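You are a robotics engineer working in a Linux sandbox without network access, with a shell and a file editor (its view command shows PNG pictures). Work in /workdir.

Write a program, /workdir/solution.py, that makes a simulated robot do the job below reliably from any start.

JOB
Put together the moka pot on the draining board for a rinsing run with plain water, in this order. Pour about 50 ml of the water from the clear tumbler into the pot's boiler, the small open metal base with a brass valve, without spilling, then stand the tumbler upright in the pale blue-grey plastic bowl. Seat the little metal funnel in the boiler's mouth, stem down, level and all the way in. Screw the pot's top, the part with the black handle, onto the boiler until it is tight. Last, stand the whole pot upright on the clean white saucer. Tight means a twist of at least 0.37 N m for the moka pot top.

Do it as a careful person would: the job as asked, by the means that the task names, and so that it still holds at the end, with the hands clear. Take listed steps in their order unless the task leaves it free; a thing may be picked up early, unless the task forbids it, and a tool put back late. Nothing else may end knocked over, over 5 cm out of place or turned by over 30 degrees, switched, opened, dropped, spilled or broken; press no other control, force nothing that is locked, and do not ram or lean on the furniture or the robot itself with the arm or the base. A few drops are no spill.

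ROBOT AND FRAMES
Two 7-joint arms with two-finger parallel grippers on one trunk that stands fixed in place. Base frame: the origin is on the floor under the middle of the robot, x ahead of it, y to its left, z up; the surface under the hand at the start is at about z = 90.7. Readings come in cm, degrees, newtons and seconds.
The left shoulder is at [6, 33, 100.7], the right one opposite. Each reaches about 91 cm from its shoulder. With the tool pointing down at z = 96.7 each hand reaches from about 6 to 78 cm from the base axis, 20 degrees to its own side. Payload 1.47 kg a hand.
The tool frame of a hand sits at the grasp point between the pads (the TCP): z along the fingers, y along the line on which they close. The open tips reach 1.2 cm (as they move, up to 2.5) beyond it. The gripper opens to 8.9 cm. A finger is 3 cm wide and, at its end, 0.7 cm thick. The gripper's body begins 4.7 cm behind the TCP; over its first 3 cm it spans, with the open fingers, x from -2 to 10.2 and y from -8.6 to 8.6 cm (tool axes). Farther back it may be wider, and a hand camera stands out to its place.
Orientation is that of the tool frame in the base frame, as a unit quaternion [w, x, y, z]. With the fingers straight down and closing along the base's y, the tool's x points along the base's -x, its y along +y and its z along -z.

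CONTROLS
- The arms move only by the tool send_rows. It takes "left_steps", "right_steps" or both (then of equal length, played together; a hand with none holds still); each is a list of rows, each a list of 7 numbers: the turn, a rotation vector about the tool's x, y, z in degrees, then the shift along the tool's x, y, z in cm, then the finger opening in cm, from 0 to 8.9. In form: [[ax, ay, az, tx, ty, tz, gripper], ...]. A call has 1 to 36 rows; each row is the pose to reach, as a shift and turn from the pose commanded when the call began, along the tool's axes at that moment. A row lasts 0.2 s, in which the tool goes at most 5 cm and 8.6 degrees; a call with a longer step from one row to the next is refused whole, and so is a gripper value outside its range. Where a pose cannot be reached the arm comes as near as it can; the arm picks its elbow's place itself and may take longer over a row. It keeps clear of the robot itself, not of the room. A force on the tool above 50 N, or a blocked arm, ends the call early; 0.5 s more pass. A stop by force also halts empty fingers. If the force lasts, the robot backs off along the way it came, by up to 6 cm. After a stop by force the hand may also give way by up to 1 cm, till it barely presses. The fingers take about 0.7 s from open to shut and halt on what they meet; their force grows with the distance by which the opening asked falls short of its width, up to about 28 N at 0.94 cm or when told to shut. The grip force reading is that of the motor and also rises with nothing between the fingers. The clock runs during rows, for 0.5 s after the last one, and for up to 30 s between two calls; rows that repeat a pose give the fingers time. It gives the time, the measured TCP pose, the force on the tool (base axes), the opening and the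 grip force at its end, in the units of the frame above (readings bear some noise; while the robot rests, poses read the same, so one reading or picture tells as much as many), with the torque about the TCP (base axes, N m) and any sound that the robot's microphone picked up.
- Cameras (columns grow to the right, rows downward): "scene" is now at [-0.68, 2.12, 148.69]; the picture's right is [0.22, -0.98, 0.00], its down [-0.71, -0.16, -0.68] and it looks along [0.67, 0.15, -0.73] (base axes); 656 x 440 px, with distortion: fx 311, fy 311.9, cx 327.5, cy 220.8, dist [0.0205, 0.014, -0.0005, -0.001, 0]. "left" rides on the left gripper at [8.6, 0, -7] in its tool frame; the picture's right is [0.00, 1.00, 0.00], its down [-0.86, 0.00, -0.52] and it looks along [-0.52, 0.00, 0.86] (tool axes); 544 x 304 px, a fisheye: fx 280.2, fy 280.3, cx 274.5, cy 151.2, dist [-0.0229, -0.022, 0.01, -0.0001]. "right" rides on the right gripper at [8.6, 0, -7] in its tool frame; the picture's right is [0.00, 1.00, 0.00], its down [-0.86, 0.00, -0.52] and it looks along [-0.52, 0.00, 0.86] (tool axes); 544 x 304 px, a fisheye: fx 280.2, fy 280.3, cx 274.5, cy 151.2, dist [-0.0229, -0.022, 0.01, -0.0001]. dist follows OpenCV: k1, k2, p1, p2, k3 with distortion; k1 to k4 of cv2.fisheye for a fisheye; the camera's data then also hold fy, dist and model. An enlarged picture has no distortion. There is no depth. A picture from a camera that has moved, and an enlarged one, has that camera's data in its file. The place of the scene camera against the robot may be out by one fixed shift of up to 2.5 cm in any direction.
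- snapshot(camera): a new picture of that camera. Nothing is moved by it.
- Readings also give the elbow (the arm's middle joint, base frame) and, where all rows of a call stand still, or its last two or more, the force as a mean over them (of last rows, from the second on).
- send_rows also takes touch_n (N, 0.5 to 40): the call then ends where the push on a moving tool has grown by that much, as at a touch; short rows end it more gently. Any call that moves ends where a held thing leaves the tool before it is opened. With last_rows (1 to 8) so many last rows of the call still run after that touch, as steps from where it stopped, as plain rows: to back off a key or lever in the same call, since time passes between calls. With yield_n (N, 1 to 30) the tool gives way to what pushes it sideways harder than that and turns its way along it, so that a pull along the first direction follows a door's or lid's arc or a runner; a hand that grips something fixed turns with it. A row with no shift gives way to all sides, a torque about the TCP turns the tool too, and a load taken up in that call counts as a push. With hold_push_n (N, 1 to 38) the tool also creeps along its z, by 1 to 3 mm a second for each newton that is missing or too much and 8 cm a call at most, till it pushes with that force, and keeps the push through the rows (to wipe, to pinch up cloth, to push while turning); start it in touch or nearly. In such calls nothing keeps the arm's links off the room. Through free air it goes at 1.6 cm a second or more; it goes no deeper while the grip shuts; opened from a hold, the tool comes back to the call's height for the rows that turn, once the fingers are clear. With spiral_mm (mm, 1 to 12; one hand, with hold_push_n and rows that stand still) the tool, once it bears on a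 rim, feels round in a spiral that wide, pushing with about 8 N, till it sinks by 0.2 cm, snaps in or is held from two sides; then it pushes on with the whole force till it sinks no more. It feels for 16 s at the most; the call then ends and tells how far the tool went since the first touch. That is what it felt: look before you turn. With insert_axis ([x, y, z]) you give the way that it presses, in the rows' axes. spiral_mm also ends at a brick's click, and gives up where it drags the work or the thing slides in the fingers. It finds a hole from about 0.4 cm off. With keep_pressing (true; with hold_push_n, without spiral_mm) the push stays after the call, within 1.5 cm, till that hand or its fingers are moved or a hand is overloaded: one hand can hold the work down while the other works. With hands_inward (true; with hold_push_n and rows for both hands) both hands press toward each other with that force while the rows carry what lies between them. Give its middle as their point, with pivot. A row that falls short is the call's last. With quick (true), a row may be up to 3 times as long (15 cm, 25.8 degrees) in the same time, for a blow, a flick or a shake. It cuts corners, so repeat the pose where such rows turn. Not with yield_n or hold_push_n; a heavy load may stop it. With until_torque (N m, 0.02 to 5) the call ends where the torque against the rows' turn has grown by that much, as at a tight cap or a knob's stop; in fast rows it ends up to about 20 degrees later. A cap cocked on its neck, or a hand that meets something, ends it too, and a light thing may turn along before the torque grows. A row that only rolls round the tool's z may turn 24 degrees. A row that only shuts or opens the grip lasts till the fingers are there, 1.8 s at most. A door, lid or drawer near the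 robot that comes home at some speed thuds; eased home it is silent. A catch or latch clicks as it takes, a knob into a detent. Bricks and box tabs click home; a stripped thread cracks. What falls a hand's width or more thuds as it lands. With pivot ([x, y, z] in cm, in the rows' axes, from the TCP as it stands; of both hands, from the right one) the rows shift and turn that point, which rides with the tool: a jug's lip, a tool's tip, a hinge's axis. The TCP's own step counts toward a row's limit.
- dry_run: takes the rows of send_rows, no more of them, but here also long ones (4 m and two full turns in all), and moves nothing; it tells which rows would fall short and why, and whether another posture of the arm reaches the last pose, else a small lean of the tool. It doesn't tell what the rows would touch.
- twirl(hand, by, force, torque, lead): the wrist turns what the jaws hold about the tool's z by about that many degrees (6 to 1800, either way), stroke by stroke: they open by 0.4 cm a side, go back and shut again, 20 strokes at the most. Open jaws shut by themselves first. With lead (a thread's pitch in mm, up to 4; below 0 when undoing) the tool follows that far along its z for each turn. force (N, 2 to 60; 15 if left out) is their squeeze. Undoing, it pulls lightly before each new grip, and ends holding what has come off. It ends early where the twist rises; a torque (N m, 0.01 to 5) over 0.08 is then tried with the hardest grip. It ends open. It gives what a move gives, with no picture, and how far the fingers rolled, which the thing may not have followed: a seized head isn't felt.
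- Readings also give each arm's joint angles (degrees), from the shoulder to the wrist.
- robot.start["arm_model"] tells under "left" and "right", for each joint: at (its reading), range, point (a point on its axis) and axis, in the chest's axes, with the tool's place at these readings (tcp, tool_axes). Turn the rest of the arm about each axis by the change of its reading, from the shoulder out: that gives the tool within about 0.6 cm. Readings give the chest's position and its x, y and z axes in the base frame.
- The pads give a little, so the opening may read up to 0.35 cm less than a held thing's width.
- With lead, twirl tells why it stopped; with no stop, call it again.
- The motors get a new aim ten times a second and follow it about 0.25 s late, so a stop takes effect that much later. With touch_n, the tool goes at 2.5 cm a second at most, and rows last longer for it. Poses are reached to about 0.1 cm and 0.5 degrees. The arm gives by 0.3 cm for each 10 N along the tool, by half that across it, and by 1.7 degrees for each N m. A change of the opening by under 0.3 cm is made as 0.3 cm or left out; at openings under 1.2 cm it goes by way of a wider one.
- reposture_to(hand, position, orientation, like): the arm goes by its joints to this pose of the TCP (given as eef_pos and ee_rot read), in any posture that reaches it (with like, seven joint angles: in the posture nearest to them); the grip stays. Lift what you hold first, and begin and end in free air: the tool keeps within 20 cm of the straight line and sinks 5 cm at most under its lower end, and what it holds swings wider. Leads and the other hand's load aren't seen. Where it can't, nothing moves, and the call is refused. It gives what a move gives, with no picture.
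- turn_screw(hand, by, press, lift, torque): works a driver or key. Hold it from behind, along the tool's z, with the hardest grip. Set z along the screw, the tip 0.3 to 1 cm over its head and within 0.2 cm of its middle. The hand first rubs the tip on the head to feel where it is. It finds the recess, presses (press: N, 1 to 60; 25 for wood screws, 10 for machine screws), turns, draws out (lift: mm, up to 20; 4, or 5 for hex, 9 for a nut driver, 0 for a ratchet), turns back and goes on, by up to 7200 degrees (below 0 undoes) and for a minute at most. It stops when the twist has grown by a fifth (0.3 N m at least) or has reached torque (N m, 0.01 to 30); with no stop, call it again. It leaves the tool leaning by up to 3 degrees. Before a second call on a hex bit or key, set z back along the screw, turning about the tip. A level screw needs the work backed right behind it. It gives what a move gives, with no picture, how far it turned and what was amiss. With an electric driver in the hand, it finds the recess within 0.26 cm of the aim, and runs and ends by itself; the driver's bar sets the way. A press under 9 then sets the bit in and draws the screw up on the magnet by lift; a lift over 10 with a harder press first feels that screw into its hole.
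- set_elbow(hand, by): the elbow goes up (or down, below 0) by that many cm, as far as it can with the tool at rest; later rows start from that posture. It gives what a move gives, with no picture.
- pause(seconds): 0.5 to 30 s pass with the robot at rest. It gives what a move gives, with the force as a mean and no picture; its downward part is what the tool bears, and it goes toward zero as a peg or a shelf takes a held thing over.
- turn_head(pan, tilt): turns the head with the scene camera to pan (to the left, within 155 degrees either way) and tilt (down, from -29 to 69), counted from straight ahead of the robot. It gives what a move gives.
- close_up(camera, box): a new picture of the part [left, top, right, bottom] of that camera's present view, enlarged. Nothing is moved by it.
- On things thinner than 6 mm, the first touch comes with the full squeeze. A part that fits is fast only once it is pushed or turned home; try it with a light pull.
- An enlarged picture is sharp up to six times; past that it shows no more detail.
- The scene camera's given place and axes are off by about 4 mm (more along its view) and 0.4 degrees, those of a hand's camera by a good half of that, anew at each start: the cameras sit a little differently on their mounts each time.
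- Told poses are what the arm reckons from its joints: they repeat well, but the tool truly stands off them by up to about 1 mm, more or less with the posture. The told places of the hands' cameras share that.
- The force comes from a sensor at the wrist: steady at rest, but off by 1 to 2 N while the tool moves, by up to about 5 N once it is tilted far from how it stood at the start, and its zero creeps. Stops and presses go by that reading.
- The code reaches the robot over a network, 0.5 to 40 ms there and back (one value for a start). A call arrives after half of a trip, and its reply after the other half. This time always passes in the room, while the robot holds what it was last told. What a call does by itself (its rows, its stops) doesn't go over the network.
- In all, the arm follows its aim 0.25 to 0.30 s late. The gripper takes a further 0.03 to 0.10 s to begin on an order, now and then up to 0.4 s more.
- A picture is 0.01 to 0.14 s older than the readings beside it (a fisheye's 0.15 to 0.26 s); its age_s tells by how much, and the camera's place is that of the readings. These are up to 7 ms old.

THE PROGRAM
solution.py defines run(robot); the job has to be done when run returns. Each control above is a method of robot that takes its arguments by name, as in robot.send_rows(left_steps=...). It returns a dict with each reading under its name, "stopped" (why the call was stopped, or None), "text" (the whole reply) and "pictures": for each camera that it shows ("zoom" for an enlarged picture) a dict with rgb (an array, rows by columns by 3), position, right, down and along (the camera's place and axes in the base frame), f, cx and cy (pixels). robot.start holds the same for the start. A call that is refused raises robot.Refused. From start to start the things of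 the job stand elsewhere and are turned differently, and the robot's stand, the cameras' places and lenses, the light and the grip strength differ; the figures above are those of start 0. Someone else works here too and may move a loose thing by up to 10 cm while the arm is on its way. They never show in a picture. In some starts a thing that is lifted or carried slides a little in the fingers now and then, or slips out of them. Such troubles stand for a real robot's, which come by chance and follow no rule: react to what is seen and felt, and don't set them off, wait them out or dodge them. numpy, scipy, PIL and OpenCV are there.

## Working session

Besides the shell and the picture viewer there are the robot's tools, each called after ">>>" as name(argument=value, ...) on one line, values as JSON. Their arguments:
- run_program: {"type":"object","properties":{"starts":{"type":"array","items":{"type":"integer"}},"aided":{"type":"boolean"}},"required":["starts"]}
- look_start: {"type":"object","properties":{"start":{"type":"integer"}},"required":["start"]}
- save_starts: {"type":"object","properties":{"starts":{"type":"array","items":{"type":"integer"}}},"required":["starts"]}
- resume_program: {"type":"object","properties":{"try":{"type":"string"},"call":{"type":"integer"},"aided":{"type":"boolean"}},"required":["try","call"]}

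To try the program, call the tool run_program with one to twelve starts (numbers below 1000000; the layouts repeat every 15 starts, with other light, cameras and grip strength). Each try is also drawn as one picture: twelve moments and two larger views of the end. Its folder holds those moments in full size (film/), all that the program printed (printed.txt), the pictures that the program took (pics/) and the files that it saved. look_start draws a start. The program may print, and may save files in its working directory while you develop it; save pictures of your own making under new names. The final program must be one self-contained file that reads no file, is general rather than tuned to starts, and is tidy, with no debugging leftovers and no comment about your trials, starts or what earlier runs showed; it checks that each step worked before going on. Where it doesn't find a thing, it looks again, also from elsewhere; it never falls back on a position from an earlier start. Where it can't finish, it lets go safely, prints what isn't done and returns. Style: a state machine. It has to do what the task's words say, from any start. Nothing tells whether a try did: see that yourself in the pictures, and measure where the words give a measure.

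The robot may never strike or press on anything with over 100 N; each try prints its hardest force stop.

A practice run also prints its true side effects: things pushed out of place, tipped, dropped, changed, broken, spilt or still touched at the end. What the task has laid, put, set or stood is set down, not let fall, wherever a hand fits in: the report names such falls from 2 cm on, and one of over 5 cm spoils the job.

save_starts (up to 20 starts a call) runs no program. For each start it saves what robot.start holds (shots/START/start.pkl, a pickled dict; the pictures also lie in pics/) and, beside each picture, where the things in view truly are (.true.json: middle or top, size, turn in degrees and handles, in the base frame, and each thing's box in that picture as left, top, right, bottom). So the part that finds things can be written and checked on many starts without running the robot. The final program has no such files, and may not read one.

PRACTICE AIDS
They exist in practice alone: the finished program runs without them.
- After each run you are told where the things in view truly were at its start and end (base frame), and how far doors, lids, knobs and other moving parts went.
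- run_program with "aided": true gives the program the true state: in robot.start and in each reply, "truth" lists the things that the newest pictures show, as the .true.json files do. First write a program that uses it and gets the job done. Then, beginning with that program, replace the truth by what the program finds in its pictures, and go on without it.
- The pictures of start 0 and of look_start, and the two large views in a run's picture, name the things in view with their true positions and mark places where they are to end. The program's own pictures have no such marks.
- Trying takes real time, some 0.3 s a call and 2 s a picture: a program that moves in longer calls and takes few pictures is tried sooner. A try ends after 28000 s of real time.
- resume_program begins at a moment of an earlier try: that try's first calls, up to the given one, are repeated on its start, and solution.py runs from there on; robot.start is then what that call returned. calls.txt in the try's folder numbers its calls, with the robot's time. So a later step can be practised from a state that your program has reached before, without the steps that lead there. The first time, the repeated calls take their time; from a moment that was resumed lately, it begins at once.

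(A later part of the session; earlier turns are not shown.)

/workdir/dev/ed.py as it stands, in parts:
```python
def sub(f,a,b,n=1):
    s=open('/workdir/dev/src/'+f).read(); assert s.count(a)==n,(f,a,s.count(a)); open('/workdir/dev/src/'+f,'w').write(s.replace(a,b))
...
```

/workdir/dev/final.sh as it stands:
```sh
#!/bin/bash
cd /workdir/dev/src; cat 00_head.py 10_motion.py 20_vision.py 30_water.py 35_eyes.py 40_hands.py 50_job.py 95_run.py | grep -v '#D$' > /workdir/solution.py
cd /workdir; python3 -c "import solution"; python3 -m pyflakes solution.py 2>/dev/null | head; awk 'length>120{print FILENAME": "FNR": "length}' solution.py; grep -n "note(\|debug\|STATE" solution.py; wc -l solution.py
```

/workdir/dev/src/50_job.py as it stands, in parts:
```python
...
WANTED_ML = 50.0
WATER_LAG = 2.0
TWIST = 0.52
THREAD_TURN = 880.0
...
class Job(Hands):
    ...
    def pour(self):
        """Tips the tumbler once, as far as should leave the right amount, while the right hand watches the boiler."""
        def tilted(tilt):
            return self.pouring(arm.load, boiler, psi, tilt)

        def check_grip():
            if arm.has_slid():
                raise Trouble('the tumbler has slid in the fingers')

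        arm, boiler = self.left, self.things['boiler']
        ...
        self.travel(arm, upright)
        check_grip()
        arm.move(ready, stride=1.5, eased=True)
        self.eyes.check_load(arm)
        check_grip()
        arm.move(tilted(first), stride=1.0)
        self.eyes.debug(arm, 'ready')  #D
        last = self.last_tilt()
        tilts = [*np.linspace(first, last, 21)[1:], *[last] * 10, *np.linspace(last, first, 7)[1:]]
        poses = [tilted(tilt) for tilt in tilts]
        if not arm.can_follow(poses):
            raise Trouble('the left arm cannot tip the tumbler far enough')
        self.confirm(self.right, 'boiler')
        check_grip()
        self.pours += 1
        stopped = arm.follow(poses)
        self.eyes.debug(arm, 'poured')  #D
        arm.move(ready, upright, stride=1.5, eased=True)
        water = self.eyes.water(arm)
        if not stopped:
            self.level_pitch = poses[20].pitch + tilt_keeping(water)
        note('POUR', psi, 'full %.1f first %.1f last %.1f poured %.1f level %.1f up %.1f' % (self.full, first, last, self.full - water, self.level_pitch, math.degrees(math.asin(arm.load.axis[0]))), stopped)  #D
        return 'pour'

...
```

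View /tmp/a.png

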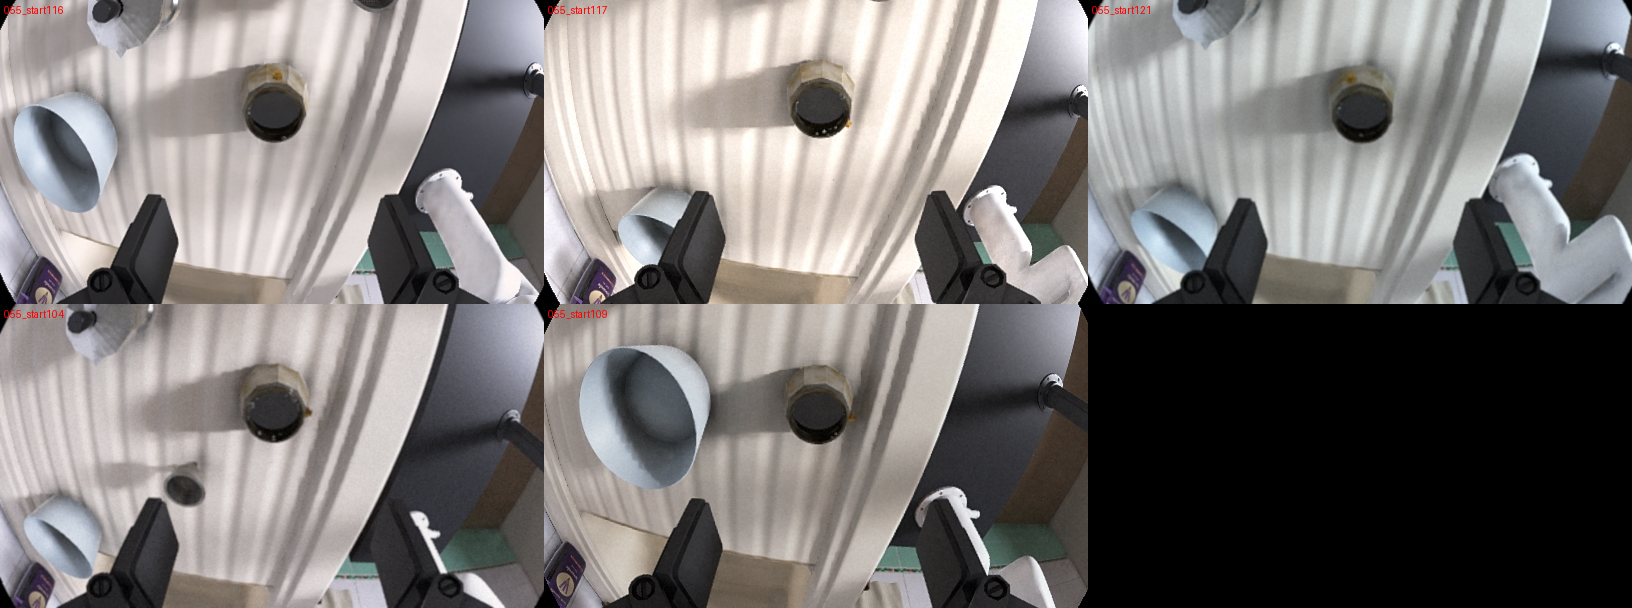

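```bash
cd /workdir/dev; python3 - <<'E'
from ed import *
sub('50_job.py','WATER_LAG = 2.0\n','WATER_LAG = 4.3\n')
sub('50_job.py',"tilts = [*np.linspace(first, last, 21)[1:], *[last] * 10, *np.linspace(last, first, 7)[1:]]","tilts = [*np.linspace(first, last, 9)[1:], *[last] * 4, *np.linspace(last, first, 5)[1:]]")
sub('50_job.py',"poses[20].pitch","poses[8].pitch")
sub('50_job.py','"""Tips the tumbler once, as far as should leave the right amount, while the right hand watches the boiler."""','"""Tips the tumbler once, briskly enough not to dribble, while the right hand watches the boiler."""')
E
bash final.sh; diff final_v1.py /workdir/solution.py
```

```text
1832 solution.py
1364c1364
< WATER_LAG = 2.0
---
> WATER_LAG = 4.3
1558c1558
<         """Tips the tumbler once, as far as should leave the right amount, while the right hand watches the boiler."""
---
>         """Tips the tumbler once, briskly enough not to dribble, while the right hand watches the boiler."""
1590c1590
<         tilts = [*np.linspace(first, last, 21)[1:], *[last] * 10, *np.linspace(last, first, 7)[1:]]
---
>         tilts = [*np.linspace(first, last, 9)[1:], *[last] * 4, *np.linspace(last, first, 5)[1:]]
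1601c1601
<             self.level_pitch = poses[20].pitch + tilt_keeping(water)
---
>             self.level_pitch = poses[8].pitch + tilt_keeping(water)
```

>>> run_program(starts=[124,125,126,127,128,129,130,131,132,133,134,135])

```text
start 124: the program ran to its end; ended at 449 s after 319 calls; force stops 0; side effects: none; picture: runs/056_start124/film.png
truly, at the start (base frame, cm): tumbler middle [61.0, 25.6, 95.0], turned 152.0 degrees; moka pot boiler middle [38.5, 7.7, 93.2], turned -93.0 degrees; suds bowl top [55.8, 9.9, 90.9], turned 84.0 degrees; moka pot funnel middle [36.6, -16.1, 93.2], turned 158.0 degrees; moka boiler top [38.6, 7.7, 90.9], turned -93.0 degrees; saucer middle [57.8, -29.6, 91.7], turned -25.0 degrees; moka pot lid middle [56.0, -5.5, 98.2], turned to -0.0 degrees (shut 0.0, open 110.0); moka pot top middle [56.0, -6.8, 94.0], turned -90.0 degrees; small plastic bowl middle [55.8, 9.9, 94.3], turned 84.0 degrees
truly, at the end (base frame, cm): tumbler middle [55.9, 9.8, 95.5], turned 124.0 degrees; moka pot boiler middle [57.8, -29.8, 94.1], turned 31.0 degrees; suds bowl top [55.8, 9.9, 90.9], turned 84.0 degrees; moka pot funnel middle [57.7, -29.8, 94.5], turned -95.0 degrees; moka boiler top [57.7, -29.7, 91.8], turned 31.0 degrees; saucer middle [57.8, -29.6, 91.7], turned -25.0 degrees; ninth curtain ring middle [23.2, 52.4, 83.8], slid to 0.0 (shut 0.0, open 34.8); tenth curtain ring middle [23.2, 46.7, 83.8], slid to -0.0 (shut 0.0, open 39.7); moka pot lid middle [57.7, -29.6, 103.6], turned to -0.0 degrees (shut 0.0, open 110.0); eighth curtain ring middle [23.2, 58.4, 83.9], slid to -0.0 (shut 0.0, open 29.5); eleventh curtain ring middle [23.2, 38.5, 83.7], slid to -0.0 (shut 0.0, open 47.1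); worn scouring pad middle [57.2, -58.5, 92.6]; seventh curtain ring middle [23.2, 63.6, 83.9], slid to -0.0 (shut 0.0, open 25.2); moka pot top middle [58.9, -30.0, 99.4], turned -18.0 degrees; mug middle [56.5, -71.5, 96.7], turned -55.0 degrees; twelfth curtain ring middle [23.2, 33.9, 83.7], slid to 0.0 (shut 0.0, open 50.9)
truly, parts that move: moka pot lid turns from 0 (shut) to 110 (open) degrees: -0 at the start, -0 to -0 on the way, -0 at the end; ninth curtain ring slides from 0 (shut) to 348 (open) mm: 0 at the start, 0 to 0 on the way, 0 at the end; tenth curtain ring slides from 0 (shut) to 397 (open) mm: -0 at the start, -0 to -0 on the way, -0 at the end; eighth curtain ring slides from 0 (shut) to 295 (open) mm: -0 at the start, -0 to -0 on the way, -0 at the end; eleventh curtain ring slides from 0 (shut) to 471 (open) mm: -0 at the start, -0 to -0 on the way, -0 at the end; seventh curtain ring slides from 0 (shut) to 252 (open) mm: -0 at the start, -0 to -0 on the way, -0 at the end; twelfth curtain ring slides from 0 (shut) to 509 (open) mm: 0 at the start, 0 to 0 on the way, 0 at the end; sixth curtain ring slides from 0 (shut) to 199 (open) mm: 0 at the start, 0 to 0 on the way, 0 at the end
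Done, with 48 ml of water in the pot and its top tightened to 0.55 N m.

start 125: the program ran to its end; ended at 427 s after 299 calls; force stops 0; side effects: none; picture: runs/056_start125/film.png
truly, at the start (base frame, cm): tumbler middle [56.9, 40.2, 94.9], turned -109.0 degrees; moka pot boiler middle [42.5, 10.5, 93.3], turned -14.0 degrees; moka pot funnel middle [43.1, 0.9, 93.1], turned 27.0 degrees; moka boiler top [42.5, 10.6, 90.9], turned -14.0 degrees; saucer middle [57.8, -20.0, 91.7], turned -139.0 degrees; moka pot lid middle [58.2, -1.9, 98.3], turned to -0.0 degrees (shut 0.0, open 110.0); moka pot top middle [58.2, -3.2, 94.1], turned -90.0 degrees
truly, at the end (base frame, cm): tumbler middle [68.9, 21.4, 95.5], turned -104.0 degrees; moka pot boiler middle [57.8, -20.2, 94.1], turned 117.0 degrees; suds bowl top [68.7, 21.4, 90.9], turned 12.0 degrees; moka pot funnel middle [57.8, -20.2, 94.5], turned 147.0 degrees; moka boiler top [57.8, -20.2, 91.8], turned 117.0 degrees; saucer middle [57.8, -20.0, 91.7], turned -139.0 degrees; eleventh curtain ring middle [28.2, 48.5, 83.7], slid to -0.0 (shut 0.0, open 47.1); twelfth curtain ring middle [28.2, 43.9, 83.7], slid to 0.0 (shut 0.0, open 50.9); tenth curtain ring middle [28.2, 56.7, 83.8], slid to -0.0 (shut 0.0, open 39.7); ninth curtain ring middle [28.2, 62.4, 83.8], slid to 0.0 (shut 0.0, open 34.8); mug middle [61.5, -61.5, 96.7], turned -55.0 degrees; eighth curtain ring middle [28.2, 68.4, 83.9], slid to -0.0 (shut 0.0, open 29.5); worn scouring pad middle [62.2, -48.5, 92.6]; moka pot lid middle [57.8, -20.1, 103.6], turned to -0.0 degrees (shut 0.0, open 110.0); seventh curtain ring middle [28.2, 73.6, 83.9], slid to -0.0 (shut 0.0, open 25.2)
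truly, parts that move: moka pot lid turns from 0 (shut) to 110 (open) degrees: -0 at the start, -0 to -0 on the way, -0 at the end; eleventh curtain ring slides from 0 (shut) to 471 (open) mm: -0 at the start, -0 to -0 on the way, -0 at the end; twelfth curtain ring slides from 0 (shut) to 509 (open) mm: 0 at the start, 0 to 0 on the way, 0 at the end; tenth curtain ring slides from 0 (shut) to 397 (open) mm: -0 at the start, -0 to -0 on the way, -0 at the end; ninth curtain ring slides from 0 (shut) to 348 (open) mm: 0 at the start, 0 to 0 on the way, 0 at the end; eighth curtain ring slides from 0 (shut) to 295 (open) mm: -0 at the start, -0 to -0 on the way, -0 at the end; seventh curtain ring slides from 0 (shut) to 252 (open) mm: -0 at the start, -0 to -0 on the way, -0 at the end; dishwasher programme dial turns from 0 (shut) to 180 (open) degrees: 0 at the start, 0 to 0 on the way, 0 at the end
Done, with 49 ml of water in the pot and its top tightened to 0.57 N m.

start 126: the program ran to its end; ended at 445 s after 315 calls; force stops 0; side effects: none; picture: runs/056_start126/film.png
truly, at the start (base frame, cm): tumbler middle [42.4, 22.0, 95.0], turned 158.0 degrees; moka pot boiler middle [51.1, 7.9, 93.2], turned 149.0 degrees; moka pot funnel middle [45.9, -4.1, 93.1], turned 173.0 degrees; moka boiler top [51.1, 7.9, 90.9], turned 149.0 degrees; saucer middle [45.6, -22.8, 91.7], turned -63.0 degrees; moka pot lid middle [61.0, -8.4, 98.3], turned to -0.0 degrees (shut 0.0, open 110.0); moka pot top middle [61.0, -9.7, 94.1], turned -90.0 degrees
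truly, at the end (base frame, cm): tumbler middle [67.3, 8.3, 95.5], turned 162.0 degrees; moka pot boiler middle [45.4, -22.8, 94.1], turned -99.0 degrees; suds bowl top [67.3, 8.3, 90.9], turned 150.0 degrees; moka pot funnel middle [45.5, -22.9, 94.5], turned -76.0 degrees; moka boiler top [45.4, -22.9, 91.7], turned -99.0 degrees; saucer middle [45.6, -22.8, 91.7], turned -63.0 degrees; moka pot lid middle [45.4, -22.8, 103.5], turned to -0.0 degrees (shut 0.0, open 110.0); ninth curtain ring middle [28.2, 52.4, 83.8], slid to 0.0 (shut 0.0, open 34.8); tenth curtain ring middle [28.2, 46.7, 83.8], slid to -0.0 (shut 0.0, open 39.7); moka pot top middle [46.4, -23.5, 99.3], turned -37.0 degrees; eighth curtain ring middle [28.2, 58.4, 83.9], slid to -0.0 (shut 0.0, open 29.5); eleventh curtain ring middle [28.2, 38.5, 83.7], slid to -0.0 (shut 0.0, open 47.1); seventh curtain ring middle [28.2, 63.6, 83.9], slid to -0.0 (shut 0.0, open 25.2); twelfth curtain ring middle [28.2, 33.9, 83.7], slid to 0.0 (shut 0.0, open 50.9); sixth curtain ring middle [28.2, 69.7, 83.9], slid to 0.0 (shut 0.0, open 19.9); thirteenth curtain ring middle [28.2, 28.8, 83.7], slid to -0.0 (shut 0.0, open 55.2)
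truly, parts that move: moka pot lid turns from 0 (shut) to 110 (open) degrees: -0 at the start, -0 to -0 on the way, -0 at the end; ninth curtain ring slides from 0 (shut) to 348 (open) mm: 0 at the start, 0 to 0 on the way, 0 at the end; tenth curtain ring slides from 0 (shut) to 397 (open) mm: -0 at the start, -0 to -0 on the way, -0 at the end; eighth curtain ring slides from 0 (shut) to 295 (open) mm: -0 at the start, -0 to -0 on the way, -0 at the end; eleventh curtain ring slides from 0 (shut) to 471 (open) mm: -0 at the start, -0 to -0 on the way, -0 at the end; seventh curtain ring slides from 0 (shut) to 252 (open) mm: -0 at the start, -0 to -0 on the way, -0 at the end; twelfth curtain ring slides from 0 (shut) to 509 (open) mm: 0 at the start, 0 to 0 on the way, 0 at the end; sixth curtain ring slides from 0 (shut) to 199 (open) mm: 0 at the start, 0 to 0 on the way, 0 at the end
Done, with 48 ml of water in the pot and its top tightened to 0.53 N m.

start 127: the program ran to its end; ended at 442 s after 324 calls; force stops 0; side effects: none; picture: runs/056_start127/film.png
truly, at the start (base frame, cm): tumbler middle [40.8, 30.0, 95.0], turned -163.0 degrees; moka pot boiler middle [39.3, 17.8, 93.2], turned 41.0 degrees; moka pot funnel middle [50.0, 11.6, 93.0], turned 103.0 degrees; moka boiler top [39.3, 17.8, 90.9], turned 41.0 degrees; saucer middle [46.1, -21.0, 91.7], turned 15.0 degrees; moka pot lid middle [56.0, 1.9, 98.2], turned to -0.0 degrees (shut 0.0, open 110.0); moka pot top middle [56.0, 0.6, 94.0], turned -90.0 degrees; thirteenth curtain ring middle [23.2, 33.8, 83.7], slid to -0.0 (shut 0.0, open 55.2); twelfth curtain ring middle [23.2, 38.9, 83.7], slid to 0.0 (shut 0.0, open 50.9); small plastic bowl middle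 [64.7, 29.1, 94.2], turned 6.0 degrees; eleventh curtain ring middle [23.2, 43.5, 83.7], slid to -0.0 (shut 0.0, open 47.1); mesh basket middle [75.0, -12.1, 98.3], turned -90.0 degrees
truly, at the end (base frame, cm): tumbler middle [64.8, 29.0, 95.4], turned -167.0 degrees; moka pot boiler middle [46.0, -21.1, 94.1], turned 138.0 degrees; suds bowl top [64.7, 29.1, 90.8], turned 6.0 degrees; moka pot funnel middle [46.0, -21.1, 94.5], turned -161.0 degrees; moka boiler top [46.0, -21.1, 91.7], turned 138.0 degrees; saucer middle [46.1, -21.0, 91.7], turned 15.0 degrees; moka pot lid middle [46.0, -21.0, 103.6], turned to -0.0 degrees (shut 0.0, open 110.0); tenth curtain ring middle [23.2, 51.7, 83.8], slid to -0.0 (shut 0.0, open 39.7); eleventh curtain ring middle [23.2, 43.5, 83.7], slid to -0.0 (shut 0.0, open 47.1); ninth curtain ring middle [23.2, 57.4, 83.8], slid to 0.0 (shut 0.0, open 34.8); mug middle [56.5, -66.5, 96.7], turned -55.0 degrees; moka pot top middle [47.0, -21.8, 99.3], turned -35.0 degrees; worn scouring pad middle [57.2, -53.5, 92.6]; twelfth curtain ring middle [23.2, 38.9, 83.7], slid to 0.0 (shut 0.0, open 50.9); eighth curtain ring middle [23.2, 63.4, 83.9], slid to -0.0 (shut 0.0, open 29.5); thirteenth curtain ring middle [23.2, 33.8, 83.7], slid to -0.0 (shut 0.0, open 55.2)
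truly, parts that move: moka pot lid turns from 0 (shut) to 110 (open) degrees: -0 at the start, -0 to -0 on the way, -0 at the end; thirteenth curtain ring slides from 0 (shut) to 552 (open) mm: -0 at the start, -0 to -0 on the way, -0 at the end; twelfth curtain ring slides from 0 (shut) to 509 (open) mm: 0 at the start, 0 to 0 on the way, 0 at the end; eleventh curtain ring slides from 0 (shut) to 471 (open) mm: -0 at the start, -0 to -0 on the way, -0 at the end; tenth curtain ring slides from 0 (shut) to 397 (open) mm: -0 at the start, -0 to -0 on the way, -0 at the end; ninth curtain ring slides from 0 (shut) to 348 (open) mm: 0 at the start, 0 to 0 on the way, 0 at the end; eighth curtain ring slides from 0 (shut) to 295 (open) mm: -0 at the start, -0 to -0 on the way, -0 at the end; seventh curtain ring slides from 0 (shut) to 252 (open) mm: -0 at the start, -0 to -0 on the way, -0 at the end
Done, with 50 ml of water in the pot and its top tightened to 0.60 N m.

start 128: the program ran to its end; ended at 478 s after 343 calls; force stops 0; side effects: none; picture: runs/056_start128/film.png
truly, at the start (base frame, cm): tumbler middle [56.6, 11.4, 95.1], turned 128.0 degrees; moka pot boiler middle [41.1, 8.7, 93.3], turned 76.0 degrees; suds bowl top [61.1, 27.5, 90.8], turned -102.0 degrees; moka pot funnel middle [44.9, 21.5, 93.0], turned -57.0 degrees; moka boiler top [41.0, 8.7, 90.9], turned 76.0 degrees; saucer middle [42.2, -7.2, 91.6], turned 80.0 degrees; moka pot lid middle [56.0, -2.3, 98.3], turned to -0.0 degrees (shut 0.0, open 110.0); moka pot top middle [56.0, -3.6, 94.1], turned -90.0 degrees; small plastic bowl middle [61.1, 27.5, 94.2], turned -102.0 degrees; thirteenth curtain ring middle [23.2, 33.8, 83.7], slid to -0.0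 (shut 0.0, open 55.2)
truly, at the end (base frame, cm): tumbler middle [61.3, 27.5, 95.4], turned 99.0 degrees; moka pot boiler middle [42.1, -7.1, 94.0], turned 154.0 degrees; suds bowl top [61.1, 27.5, 90.8], turned -102.0 degrees; moka pot funnel middle [42.1, -7.2, 94.4], turned 13.0 degrees; moka boiler top [42.1, -7.1, 91.6], turned 154.0 degrees; saucer middle [42.2, -7.2, 91.6], turned 80.0 degrees; tenth curtain ring middle [23.2, 51.7, 83.8], slid to -0.0 (shut 0.0, open 39.7); eleventh curtain ring middle [23.2, 43.5, 83.7], slid to -0.0 (shut 0.0, open 47.1); ninth curtain ring middle [23.2, 57.4, 83.8], slid to 0.0 (shut 0.0, open 34.8); mug middle [56.5, -66.5, 96.7], turned -55.0 degrees; worn scouring pad middle [57.2, -53.5, 92.6]; twelfth curtain ring middle [23.2, 38.9, 83.7], slid to 0.0 (shut 0.0, open 50.9); thirteenth curtain ring middle [23.2, 33.8, 83.7], slid to -0.0 (shut 0.0, open 55.2)
truly, parts that move: moka pot lid turns from 0 (shut) to 110 (open) degrees: -0 at the start, -0 to -0 on the way, -0 at the end; thirteenth curtain ring slides from 0 (shut) to 552 (open) mm: -0 at the start, -0 to -0 on the way, -0 at the end; tenth curtain ring slides from 0 (shut) to 397 (open) mm: -0 at the start, -0 to -0 on the way, -0 at the end; eleventh curtain ring slides from 0 (shut) to 471 (open) mm: -0 at the start, -0 to -0 on the way, -0 at the end; ninth curtain ring slides from 0 (shut) to 348 (open) mm: 0 at the start, 0 to 0 on the way, 0 at the end; twelfth curtain ring slides from 0 (shut) to 509 (open) mm: 0 at the start, 0 to 0 on the way, 0 at the end; eighth curtain ring slides from 0 (shut) to 295 (open) mm: -0 at the start, -0 to -0 on the way, -0 at the end; dishwasher power key slides from 0 (shut) to 2 (open) mm: -0 at the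 start, -0 to -0 on the way, -0 at the end
Done, with 51 ml of water in the pot and its top tightened to 0.60 N m.

start 129: the program ran to its end; ended at 680 s after 474 calls; force stops 1, the hardest at 50 N; side effects: none; picture: runs/056_start129/film.png
truly, at the start (base frame, cm): tumbler middle [47.4, 27.7, 95.0], turned 103.0 degrees; moka pot boiler middle [60.9, 13.2, 93.2], turned 54.0 degrees; moka pot funnel middle [49.3, 9.6, 93.0], turned 178.0 degrees; moka boiler top [60.9, 13.2, 90.9], turned 54.0 degrees; saucer middle [68.0, -22.3, 91.7], turned -95.0 degrees
truly, at the end (base frame, cm): tumbler middle [76.4, 27.9, 95.4], turned 25.0 degrees; moka pot boiler middle [68.0, -22.2, 94.1], turned -131.0 degrees; moka pot funnel middle [68.0, -22.2, 94.5], turned -16.0 degrees; moka boiler top [68.0, -22.2, 91.7], turned -131.0 degrees; saucer middle [68.0, -22.3, 91.7], turned -95.0 degrees; tenth curtain ring middle [33.2, 51.7, 83.8], slid to -0.0 (shut 0.0, open 39.7); eleventh curtain ring middle [33.2, 43.5, 83.7], slid to -0.0 (shut 0.0, open 47.1); ninth curtain ring middle [33.2, 57.4, 83.8], slid to 0.0 (shut 0.0, open 34.8); twelfth curtain ring middle [33.2, 38.9, 83.7], slid to 0.0 (shut 0.0, open 50.9); eighth curtain ring middle [33.2, 63.4, 83.9], slid to -0.0 (shut 0.0, open 29.5); seventh curtain ring middle [33.2, 68.6, 83.9], slid to -0.0 (shut 0.0, open 25.2)
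truly, parts that move: tenth curtain ring slides from 0 (shut) to 397 (open) mm: -0 at the start, -0 to -0 on the way, -0 at the end; eleventh curtain ring slides from 0 (shut) to 471 (open) mm: -0 at the start, -0 to -0 on the way, -0 at the end; ninth curtain ring slides from 0 (shut) to 348 (open) mm: 0 at the start, 0 to 0 on the way, 0 at the end; twelfth curtain ring slides from 0 (shut) to 509 (open) mm: 0 at the start, 0 to 0 on the way, 0 at the end; eighth curtain ring slides from 0 (shut) to 295 (open) mm: -0 at the start, -0 to -0 on the way, -0 at the end; thirteenth curtain ring slides from 0 (shut) to 552 (open) mm: -0 at the start, -0 to -0 on the way, -0 at the end; seventh curtain ring slides from 0 (shut) to 252 (open) mm: -0 at the start, -0 to -0 on the way, -0 at the end; moka pot lid turns from 0 (shut) to 110 (open) degrees: -0 at the start, -0 to -0 on the way, -0 at the end
Trouble in pouring 50 ml of water into the boiler: the tumbler has slid in the fingers.
Trouble in pouring 50 ml of water into the boiler: the left hand did not get where it was going (stopped in row 23 (left hand): the force on the tool passed its limit at 50 N (the readings are from after the stop); the commanded pose is now the measured one).
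Done, with 51 ml of water in the pot and its top tightened to 0.53 N m.

start 130: the program ran to its end; ended at 428 s after 302 calls; force stops 0; side effects: none; picture: runs/056_start130/film.png
truly, at the start (base frame, cm): tumbler middle [48.5, 17.0, 95.0], turned 75.0 degrees; moka pot boiler middle [38.5, 5.3, 93.3], turned 48.0 degrees; suds bowl top [68.1, 9.3, 90.9], turned 164.0 degrees; moka pot funnel middle [39.4, -14.8, 93.2], turned -138.0 degrees; moka boiler top [38.5, 5.3, 90.9], turned 48.0 degrees; saucer middle [48.8, -28.6, 91.7], turned 165.0 degrees; moka pot lid middle [50.7, -11.9, 98.3], turned to -0.0 degrees (shut 0.0, open 110.0); moka pot top middle [50.7, -13.2, 94.1], turned -90.0 degrees; mesh basket middle [70.2, -25.9, 98.7], turned -90.0 degrees; thirteenth curtain ring middle [23.2, 28.8, 83.7], slid to -0.0 (shut 0.0, open 55.2)
truly, at the end (base frame, cm): tumbler middle [68.2, 9.3, 95.5], turned 57.0 degrees; moka pot boiler middle [48.9, -28.5, 94.1], turned 159.0 degrees; suds bowl top [68.1, 9.3, 90.9], turned 164.0 degrees; moka pot funnel middle [48.9, -28.6, 94.5], turned -21.0 degrees; moka boiler top [48.9, -28.6, 91.8], turned 159.0 degrees; saucer middle [48.8, -28.6, 91.7], turned 165.0 degrees; moka pot lid middle [48.9, -28.5, 103.6], turned to -0.0 degrees (shut 0.0, open 110.0); moka pot top middle [49.9, -29.2, 99.4], turned -31.0 degrees; ninth curtain ring middle [23.2, 52.4, 83.8], slid to 0.0 (shut 0.0, open 34.8); tenth curtain ring middle [23.2, 46.7, 83.8], slid to -0.0 (shut 0.0, open 39.7); eighth curtain ring middle [23.2, 58.4, 83.9], slid to -0.0 (shut 0.0, open 29.5); eleventh curtain ring middle [23.2, 38.5, 83.7], slid to -0.0 (shut 0.0, open 47.1); worn scouring pad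 middle [57.2, -58.5, 92.6]; mug middle [56.5, -71.5, 96.7], turned -55.0 degrees; twelfth curtain ring middle [23.2, 33.9, 83.7], slid to 0.0 (shut 0.0, open 50.9); thirteenth curtain ring middle [23.2, 28.8, 83.7], slid to -0.0 (shut 0.0, open 55.2)
truly, parts that move: moka pot lid turns from 0 (shut) to 110 (open) degrees: -0 at the start, -0 to -0 on the way, -0 at the end; thirteenth curtain ring slides from 0 (shut) to 552 (open) mm: -0 at the start, -0 to -0 on the way, -0 at the end; ninth curtain ring slides from 0 (shut) to 348 (open) mm: 0 at the start, 0 to 0 on the way, 0 at the end; tenth curtain ring slides from 0 (shut) to 397 (open) mm: -0 at the start, -0 to -0 on the way, -0 at the end; eighth curtain ring slides from 0 (shut) to 295 (open) mm: -0 at the start, -0 to -0 on the way, -0 at the end; eleventh curtain ring slides from 0 (shut) to 471 (open) mm: -0 at the start, -0 to -0 on the way, -0 at the end; seventh curtain ring slides from 0 (shut) to 252 (open) mm: -0 at the start, -0 to -0 on the way, -0 at the end; twelfth curtain ring slides from 0 (shut) to 509 (open) mm: 0 at the start, 0 to 0 on the way, 0 at the end
Done, with 48 ml of water in the pot and its top tightened to 0.54 N m.

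start 131: the program ran to its end; ended at 460 s after 329 calls; force stops 0; side effects: none; picture: runs/056_start131/film.png
truly, at the start (base frame, cm): tumbler middle [50.5, 38.6, 94.9], turned -95.0 degrees; moka pot boiler middle [47.7, 12.9, 93.3], turned 5.0 degrees; moka pot funnel middle [42.0, 0.2, 93.1], turned -73.0 degrees; moka boiler top [47.7, 12.9, 90.9], turned 5.0 degrees; saucer middle [59.8, -17.7, 91.7], turned -110.0 degrees; moka pot lid middle [61.0, 4.7, 98.2], turned to -0.0 degrees (shut 0.0, open 110.0); moka pot top middle [61.0, 3.4, 94.0], turned -90.0 degrees; thirteenth curtain ring middle [28.2, 38.8, 83.7], slid to -0.0 (shut 0.0, open 55.2); twelfth curtain ring middle [28.2, 43.9, 83.7], slid to 0.0 (shut 0.0, open 50.9)
truly, at the end (base frame, cm): tumbler middle [72.1, 21.3, 95.5], turned -82.0 degrees; moka pot boiler middle [60.0, -17.7, 94.1], turned 82.0 degrees; suds bowl top [72.0, 21.1, 90.9], turned 44.0 degrees; moka pot funnel middle [59.8, -17.7, 94.5], turned 7.0 degrees; moka boiler top [59.9, -17.7, 91.7], turned 82.0 degrees; saucer middle [59.8, -17.7, 91.7], turned -110.0 degrees; eleventh curtain ring middle [28.2, 48.5, 83.7], slid to -0.0 (shut 0.0, open 47.1); twelfth curtain ring middle [28.2, 43.9, 83.7], slid to 0.0 (shut 0.0, open 50.9); ninth curtain ring middle [28.2, 62.4, 83.8], slid to 0.0 (shut 0.0, open 34.8); mug middle [61.5, -61.5, 96.7], turned -55.0 degrees; eighth curtain ring middle [28.2, 68.4, 83.9], slid to -0.0 (shut 0.0, open 29.5); worn scouring pad middle [62.2, -48.5, 92.6]; seventh curtain ring middle [28.2, 73.6, 83.9], slid to -0.0 (shut 0.0, open 25.2)
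truly, parts that move: moka pot lid turns from 0 (shut) to 110 (open) degrees: -0 at the start, -0 to -0 on the way, -0 at the end; thirteenth curtain ring slides from 0 (shut) to 552 (open) mm: -0 at the start, -0 to -0 on the way, -0 at the end; twelfth curtain ring slides from 0 (shut) to 509 (open) mm: 0 at the start, 0 to 0 on the way, 0 at the end; eleventh curtain ring slides from 0 (shut) to 471 (open) mm: -0 at the start, -0 to -0 on the way, -0 at the end; tenth curtain ring slides from 0 (shut) to 397 (open) mm: -0 at the start, -0 to -0 on the way, -0 at the end; ninth curtain ring slides from 0 (shut) to 348 (open) mm: 0 at the start, 0 to 0 on the way, 0 at the end; eighth curtain ring slides from 0 (shut) to 295 (open) mm: -0 at the start, -0 to -0 on the way, -0 at the end; seventh curtain ring slides from 0 (shut) to 252 (open) mm: -0 at the start, -0 to -0 on the way, -0 at the end
Done, with 50 ml of water in the pot and its top tightened to 0.53 N m.

start 132: the program ran to its end; ended at 482 s after 346 calls; force stops 0; side effects: none; picture: runs/056_start132/film.png
truly, at the start (base frame, cm): tumbler middle [42.2, 30.9, 95.0], turned -177.0 degrees; moka pot boiler middle [51.5, 8.3, 93.3], turned -118.0 degrees; moka pot funnel middle [49.4, -4.1, 93.1], turned -114.0 degrees; moka boiler top [51.6, 8.3, 90.9], turned -118.0 degrees; saucer middle [53.2, -25.6, 91.7], turned 41.0 degrees; moka pot lid middle [58.2, -6.9, 98.3], turned to -0.0 degrees (shut 0.0, open 110.0); moka pot top middle [58.2, -8.2, 94.1], turned -90.0 degrees; thirteenth curtain ring middle [28.1, 33.8, 83.7], slid to -0.0 (shut 0.0, open 55.2)
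truly, at the end (base frame, cm): tumbler middle [69.7, 30.6, 95.4], turned 125.0 degrees; moka pot boiler middle [53.2, -25.6, 94.1], turned 7.0 degrees; suds bowl top [69.5, 30.7, 90.8], turned -47.0 degrees; moka pot funnel middle [53.2, -25.6, 94.5], turned 3.0 degrees; moka boiler top [53.2, -25.6, 91.8], turned 7.0 degrees; saucer middle [53.2, -25.6, 91.7], turned 41.0 degrees; tenth curtain ring middle [28.1, 51.7, 83.8], slid to -0.0 (shut 0.0, open 39.7); moka pot lid middle [53.2, -25.5, 103.6], turned to -0.0 degrees (shut 0.0, open 110.0); eleventh curtain ring middle [28.1, 43.5, 83.7], slid to -0.0 (shut 0.0, open 47.1); ninth curtain ring middle [28.1, 57.4, 83.8], slid to 0.0 (shut 0.0, open 34.8); twelfth curtain ring middle [28.1, 38.9, 83.7], slid to 0.0 (shut 0.0, open 50.9); eighth curtain ring middle [28.1, 63.5, 83.9], slid to -0.0 (shut 0.0, open 29.5); moka pot top middle [54.3, -26.1, 99.4], turned -27.0 degrees; seventh curtain ring middle [28.1, 68.6, 83.9], slid to -0.0 (shut 0.0, open 25.2); mug middle [61.5, -66.5, 96.7], turned -55.0 degrees; worn scouring pad middle [62.2, -53.5, 92.6]
truly, parts that move: moka pot lid turns from 0 (shut) to 110 (open) degrees: -0 at the start, -0 to -0 on the way, -0 at the end; thirteenth curtain ring slides from 0 (shut) to 552 (open) mm: -0 at the start, -0 to -0 on the way, -0 at the end; tenth curtain ring slides from 0 (shut) to 397 (open) mm: -0 at the start, -0 to -0 on the way, -0 at the end; eleventh curtain ring slides from 0 (shut) to 471 (open) mm: -0 at the start, -0 to -0 on the way, -0 at the end; ninth curtain ring slides from 0 (shut) to 348 (open) mm: 0 at the start, 0 to 0 on the way, 0 at the end; twelfth curtain ring slides from 0 (shut) to 509 (open) mm: 0 at the start, 0 to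 0 on the way, 0 at the end; eighth curtain ring slides from 0 (shut) to 295 (open) mm: -0 at the start, -0 to -0 on the way, -0 at the end; seventh curtain ring slides from 0 (shut) to 252 (open) mm: -0 at the start, -0 to -0 on the way, -0 at the end
Done, with 53 ml of water in the pot and its top tightened to 0.62 N m.

start 133: the program ran to its end; ended at 441 s after 308 calls; force stops 0; side effects: none; picture: runs/056_start133/film.png
truly, at the start (base frame, cm): tumbler middle [46.6, 25.6, 95.0], turned -89.0 degrees; moka pot boiler middle [38.3, -4.6, 93.3], turned -10.0 degrees; suds bowl top [61.9, 26.2, 90.8], turned -30.0 degrees; moka pot funnel middle [56.7, -3.3, 93.1], turned -118.0 degrees; moka boiler top [38.3, -4.6, 91.0], turned -10.0 degrees; saucer middle [54.3, -30.9, 91.8], turned -6.0 degrees; moka pot lid middle [52.6, -11.9, 98.3], turned to -0.0 degrees (shut 0.0, open 110.0); moka pot top middle [52.6, -13.2, 94.1], turned -90.0 degrees; mesh basket middle [71.5, -25.9, 98.3], turned -90.0 degrees
truly, at the end (base frame, cm): tumbler middle [62.1, 26.2, 95.4], turned -80.0 degrees; moka pot boiler middle [54.4, -30.7, 94.1], turned 108.0 degrees; suds bowl top [61.9, 26.2, 90.8], turned -30.0 degrees; moka pot funnel middle [54.3, -30.8, 94.5], turned -8.0 degrees; moka boiler top [54.3, -30.7, 91.8], turned 108.0 degrees; saucer middle [54.3, -30.9, 91.8], turned -6.0 degrees; moka pot lid middle [54.3, -30.6, 103.6], turned to -0.0 degrees (shut 0.0, open 110.0); moka pot top middle [55.3, -31.3, 99.4], turned -33.0 degrees; ninth curtain ring middle [23.2, 52.4, 83.8], slid to 0.0 (shut 0.0, open 34.8); tenth curtain ring middle [23.2, 46.7, 83.8], slid to -0.0 (shut 0.0, open 39.7); eighth curtain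 ring middle [23.2, 58.4, 83.9], slid to -0.0 (shut 0.0, open 29.5); worn scouring pad middle [57.2, -58.5, 92.6]; seventh curtain ring middle [23.2, 63.6, 83.9], slid to -0.0 (shut 0.0, open 25.2); mug middle [56.5, -71.5, 96.7], turned -55.0 degrees; twelfth curtain ring middle [23.2, 33.9, 83.7], slid to 0.0 (shut 0.0, open 50.9); thirteenth curtain ring middle [23.2, 28.8, 83.7], slid to -0.0 (shut 0.0, open 55.2)
truly, parts that move: moka pot lid turns from 0 (shut) to 110 (open) degrees: -0 at the start, -0 to -0 on the way, -0 at the end; ninth curtain ring slides from 0 (shut) to 348 (open) mm: 0 at the start, 0 to 0 on the way, 0 at the end; tenth curtain ring slides from 0 (shut) to 397 (open) mm: -0 at the start, -0 to -0 on the way, -0 at the end; eighth curtain ring slides from 0 (shut) to 295 (open) mm: -0 at the start, -0 to -0 on the way, -0 at the end; eleventh curtain ring slides from 0 (shut) to 471 (open) mm: -0 at the start, -0 to -0 on the way, -0 at the end; seventh curtain ring slides from 0 (shut) to 252 (open) mm: -0 at the start, -0 to -0 on the way, -0 at the end; twelfth curtain ring slides from 0 (shut) to 509 (open) mm: 0 at the start, 0 to 0 on the way, 0 at the end; sixth curtain ring slides from 0 (shut) to 199 (open) mm: 0 at the start, 0 to 0 on the way, 0 at the end
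Done, with 49 ml of water in the pot and its top tightened to 0.57 N m.

start 134: the program ran to its end; ended at 474 s after 339 calls; force stops 0; side effects: none; picture: runs/056_start134/film.png
truly, at the start (base frame, cm): tumbler middle [45.7, 26.8, 95.0], turned -52.0 degrees; moka pot boiler middle [50.2, -14.3, 93.4], turned -88.0 degrees; moka pot funnel middle [53.0, 10.6, 93.0], turned -22.0 degrees; moka boiler top [50.3, -14.3, 91.0], turned -88.0 degrees; saucer middle [51.9, -29.6, 91.7], turned 126.0 degrees; moka pot lid middle [61.0, -6.6, 98.3], turned to -0.0 degrees (shut 0.0, open 110.0); moka pot top middle [61.0, -7.9, 94.0], turned -90.0 degrees; thirteenth curtain ring middle [28.2, 28.8, 83.7], slid to -0.0 (shut 0.0, open 55.2)
truly, at the end (base frame, cm): tumbler middle [76.0, 26.8, 95.4], turned -108.0 degrees; moka pot boiler middle [52.0, -29.6, 94.1], turned 20.0 degrees; suds bowl top [76.0, 27.0, 90.8], turned -36.0 degrees; moka boiler top [51.9, -29.6, 91.8], turned 20.0 degrees; saucer middle [51.9, -29.6, 91.7], turned 126.0 degrees; moka pot lid middle [51.9, -29.5, 103.6], turned to -0.0 degrees (shut 0.0, open 110.0); moka pot top middle [53.0, -30.1, 99.4], turned -32.0 degrees; ninth curtain ring middle [28.2, 52.4, 83.8], slid to 0.0 (shut 0.0, open 34.8); tenth curtain ring middle [28.2, 46.7, 83.8], slid to -0.0 (shut 0.0, open 39.7); eighth curtain ring middle [28.2, 58.4, 83.9], slid to -0.0 (shut 0.0, open 29.5); eleventh curtain ring middle [28.2, 38.5, 83.7], slid to -0.0 (shut 0.0, open 47.1); seventh curtain ring middle [28.2, 63.6, 83.9], slid to -0.0 (shut 0.0, open 25.2); twelfth curtain ring middle [28.2, 33.9, 83.7], slid to 0.0 (shut 0.0, open 50.9); sixth curtain ring middle [28.2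, 69.7, 83.9], slid to 0.0 (shut 0.0, open 19.9); thirteenth curtain ring middle [28.2, 28.8, 83.7], slid to -0.0 (shut 0.0, open 55.2); worn scouring pad middle [62.2, -58.5, 92.6]
truly, parts that move: moka pot lid turns from 0 (shut) to 110 (open) degrees: -0 at the start, -0 to -0 on the way, -0 at the end; thirteenth curtain ring slides from 0 (shut) to 552 (open) mm: -0 at the start, -0 to -0 on the way, -0 at the end; ninth curtain ring slides from 0 (shut) to 348 (open) mm: 0 at the start, 0 to 0 on the way, 0 at the end; tenth curtain ring slides from 0 (shut) to 397 (open) mm: -0 at the start, -0 to -0 on the way, -0 at the end; eighth curtain ring slides from 0 (shut) to 295 (open) mm: -0 at the start, -0 to -0 on the way, -0 at the end; eleventh curtain ring slides from 0 (shut) to 471 (open) mm: -0 at the start, -0 to -0 on the way, -0 at the end; seventh curtain ring slides from 0 (shut) to 252 (open) mm: -0 at the start, -0 to -0 on the way, -0 at the end; twelfth curtain ring slides from 0 (shut) to 509 (open) mm: 0 at the start, 0 to 0 on the way, 0 at the end
Done, with 47 ml of water in the pot and its top tightened to 0.53 N m.

start 135: the program ran to its end; ended at 457 s after 330 calls; force stops 0; side effects: none; picture: runs/056_start135/film.png
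truly, at the start (base frame, cm): tumbler middle [54.1, 30.7, 95.0], turned -146.0 degrees; moka pot boiler middle [42.8, 10.3, 93.3], turned 144.0 degrees; moka pot funnel middle [65.7, -11.3, 93.2], turned -2.0 degrees; moka boiler top [42.8, 10.2, 90.9], turned 144.0 degrees; saucer middle [45.9, -13.5, 91.7], turned -151.0 degrees; moka pot lid middle [61.0, 3.1, 98.3], turned to -0.0 degrees (shut 0.0, open 110.0); moka pot top middle [61.0, 1.8, 94.0], turned -90.0 degrees; thirteenth curtain ring middle [28.2, 38.8, 83.7], slid to -0.0 (shut 0.0, open 55.2)
truly, at the end (base frame, cm): tumbler middle [70.4, 24.8, 95.4], turned -117.0 degrees; moka pot boiler middle [45.9, -13.4, 94.1], turned -175.0 degrees; suds bowl top [70.3, 24.6, 90.8], turned 112.0 degrees; moka pot funnel middle [46.0, -13.5, 94.5], turned 35.0 degrees; moka boiler top [45.9, -13.5, 91.7], turned -175.0 degrees; saucer middle [45.9, -13.5, 91.7], turned -151.0 degrees; eleventh curtain ring middle [28.2, 48.5, 83.7], slid to -0.0 (shut 0.0, open 47.1); twelfth curtain ring middle [28.2, 43.9, 83.7], slid to 0.0 (shut 0.0, open 50.9); tenth curtain ring middle [28.2, 56.7, 83.8], slid to -0.0 (shut 0.0, open 39.7); thirteenth curtain ring middle [28.2, 38.8, 83.7], slid to -0.0 (shut 0.0, open 55.2); ninth curtain ring middle [28.2, 62.4, 83.8], slid to 0.0 (shut 0.0, open 34.8); mug middle [61.5, -61.5, 96.7], turned -55.0 degrees; eighth curtain ring middle [28.2, 68.4, 83.9], slid to -0.0 (shut 0.0, open 29.5); worn scouring pad middle [62.2, -48.5, 92.6]; moka pot lid middle [45.9, -13.4, 103.5], turned to -0.0 degrees (shut 0.0, open 110.0)
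truly, parts that move: moka pot lid turns from 0 (shut) to 110 (open) degrees: -0 at the start, -0 to -0 on the way, -0 at the end; thirteenth curtain ring slides from 0 (shut) to 552 (open) mm: -0 at the start, -0 to -0 on the way, -0 at the end; eleventh curtain ring slides from 0 (shut) to 471 (open) mm: -0 at the start, -0 to -0 on the way, -0 at the end; twelfth curtain ring slides from 0 (shut) to 509 (open) mm: 0 at the start, 0 to 0 on the way, 0 at the end; tenth curtain ring slides from 0 (shut) to 397 (open) mm: -0 at the start, -0 to -0 on the way, -0 at the end; ninth curtain ring slides from 0 (shut) to 348 (open) mm: 0 at the start, 0 to 0 on the way, 0 at the end; eighth curtain ring slides from 0 (shut) to 295 (open) mm: -0 at the start, -0 to -0 on the way, -0 at the end; seventh curtain ring slides from 0 (shut) to 252 (open) mm: -0 at the start, -0 to -0 on the way, -0 at the end
Done, with 51 ml of water in the pot and its top tightened to 0.56 N m.
```

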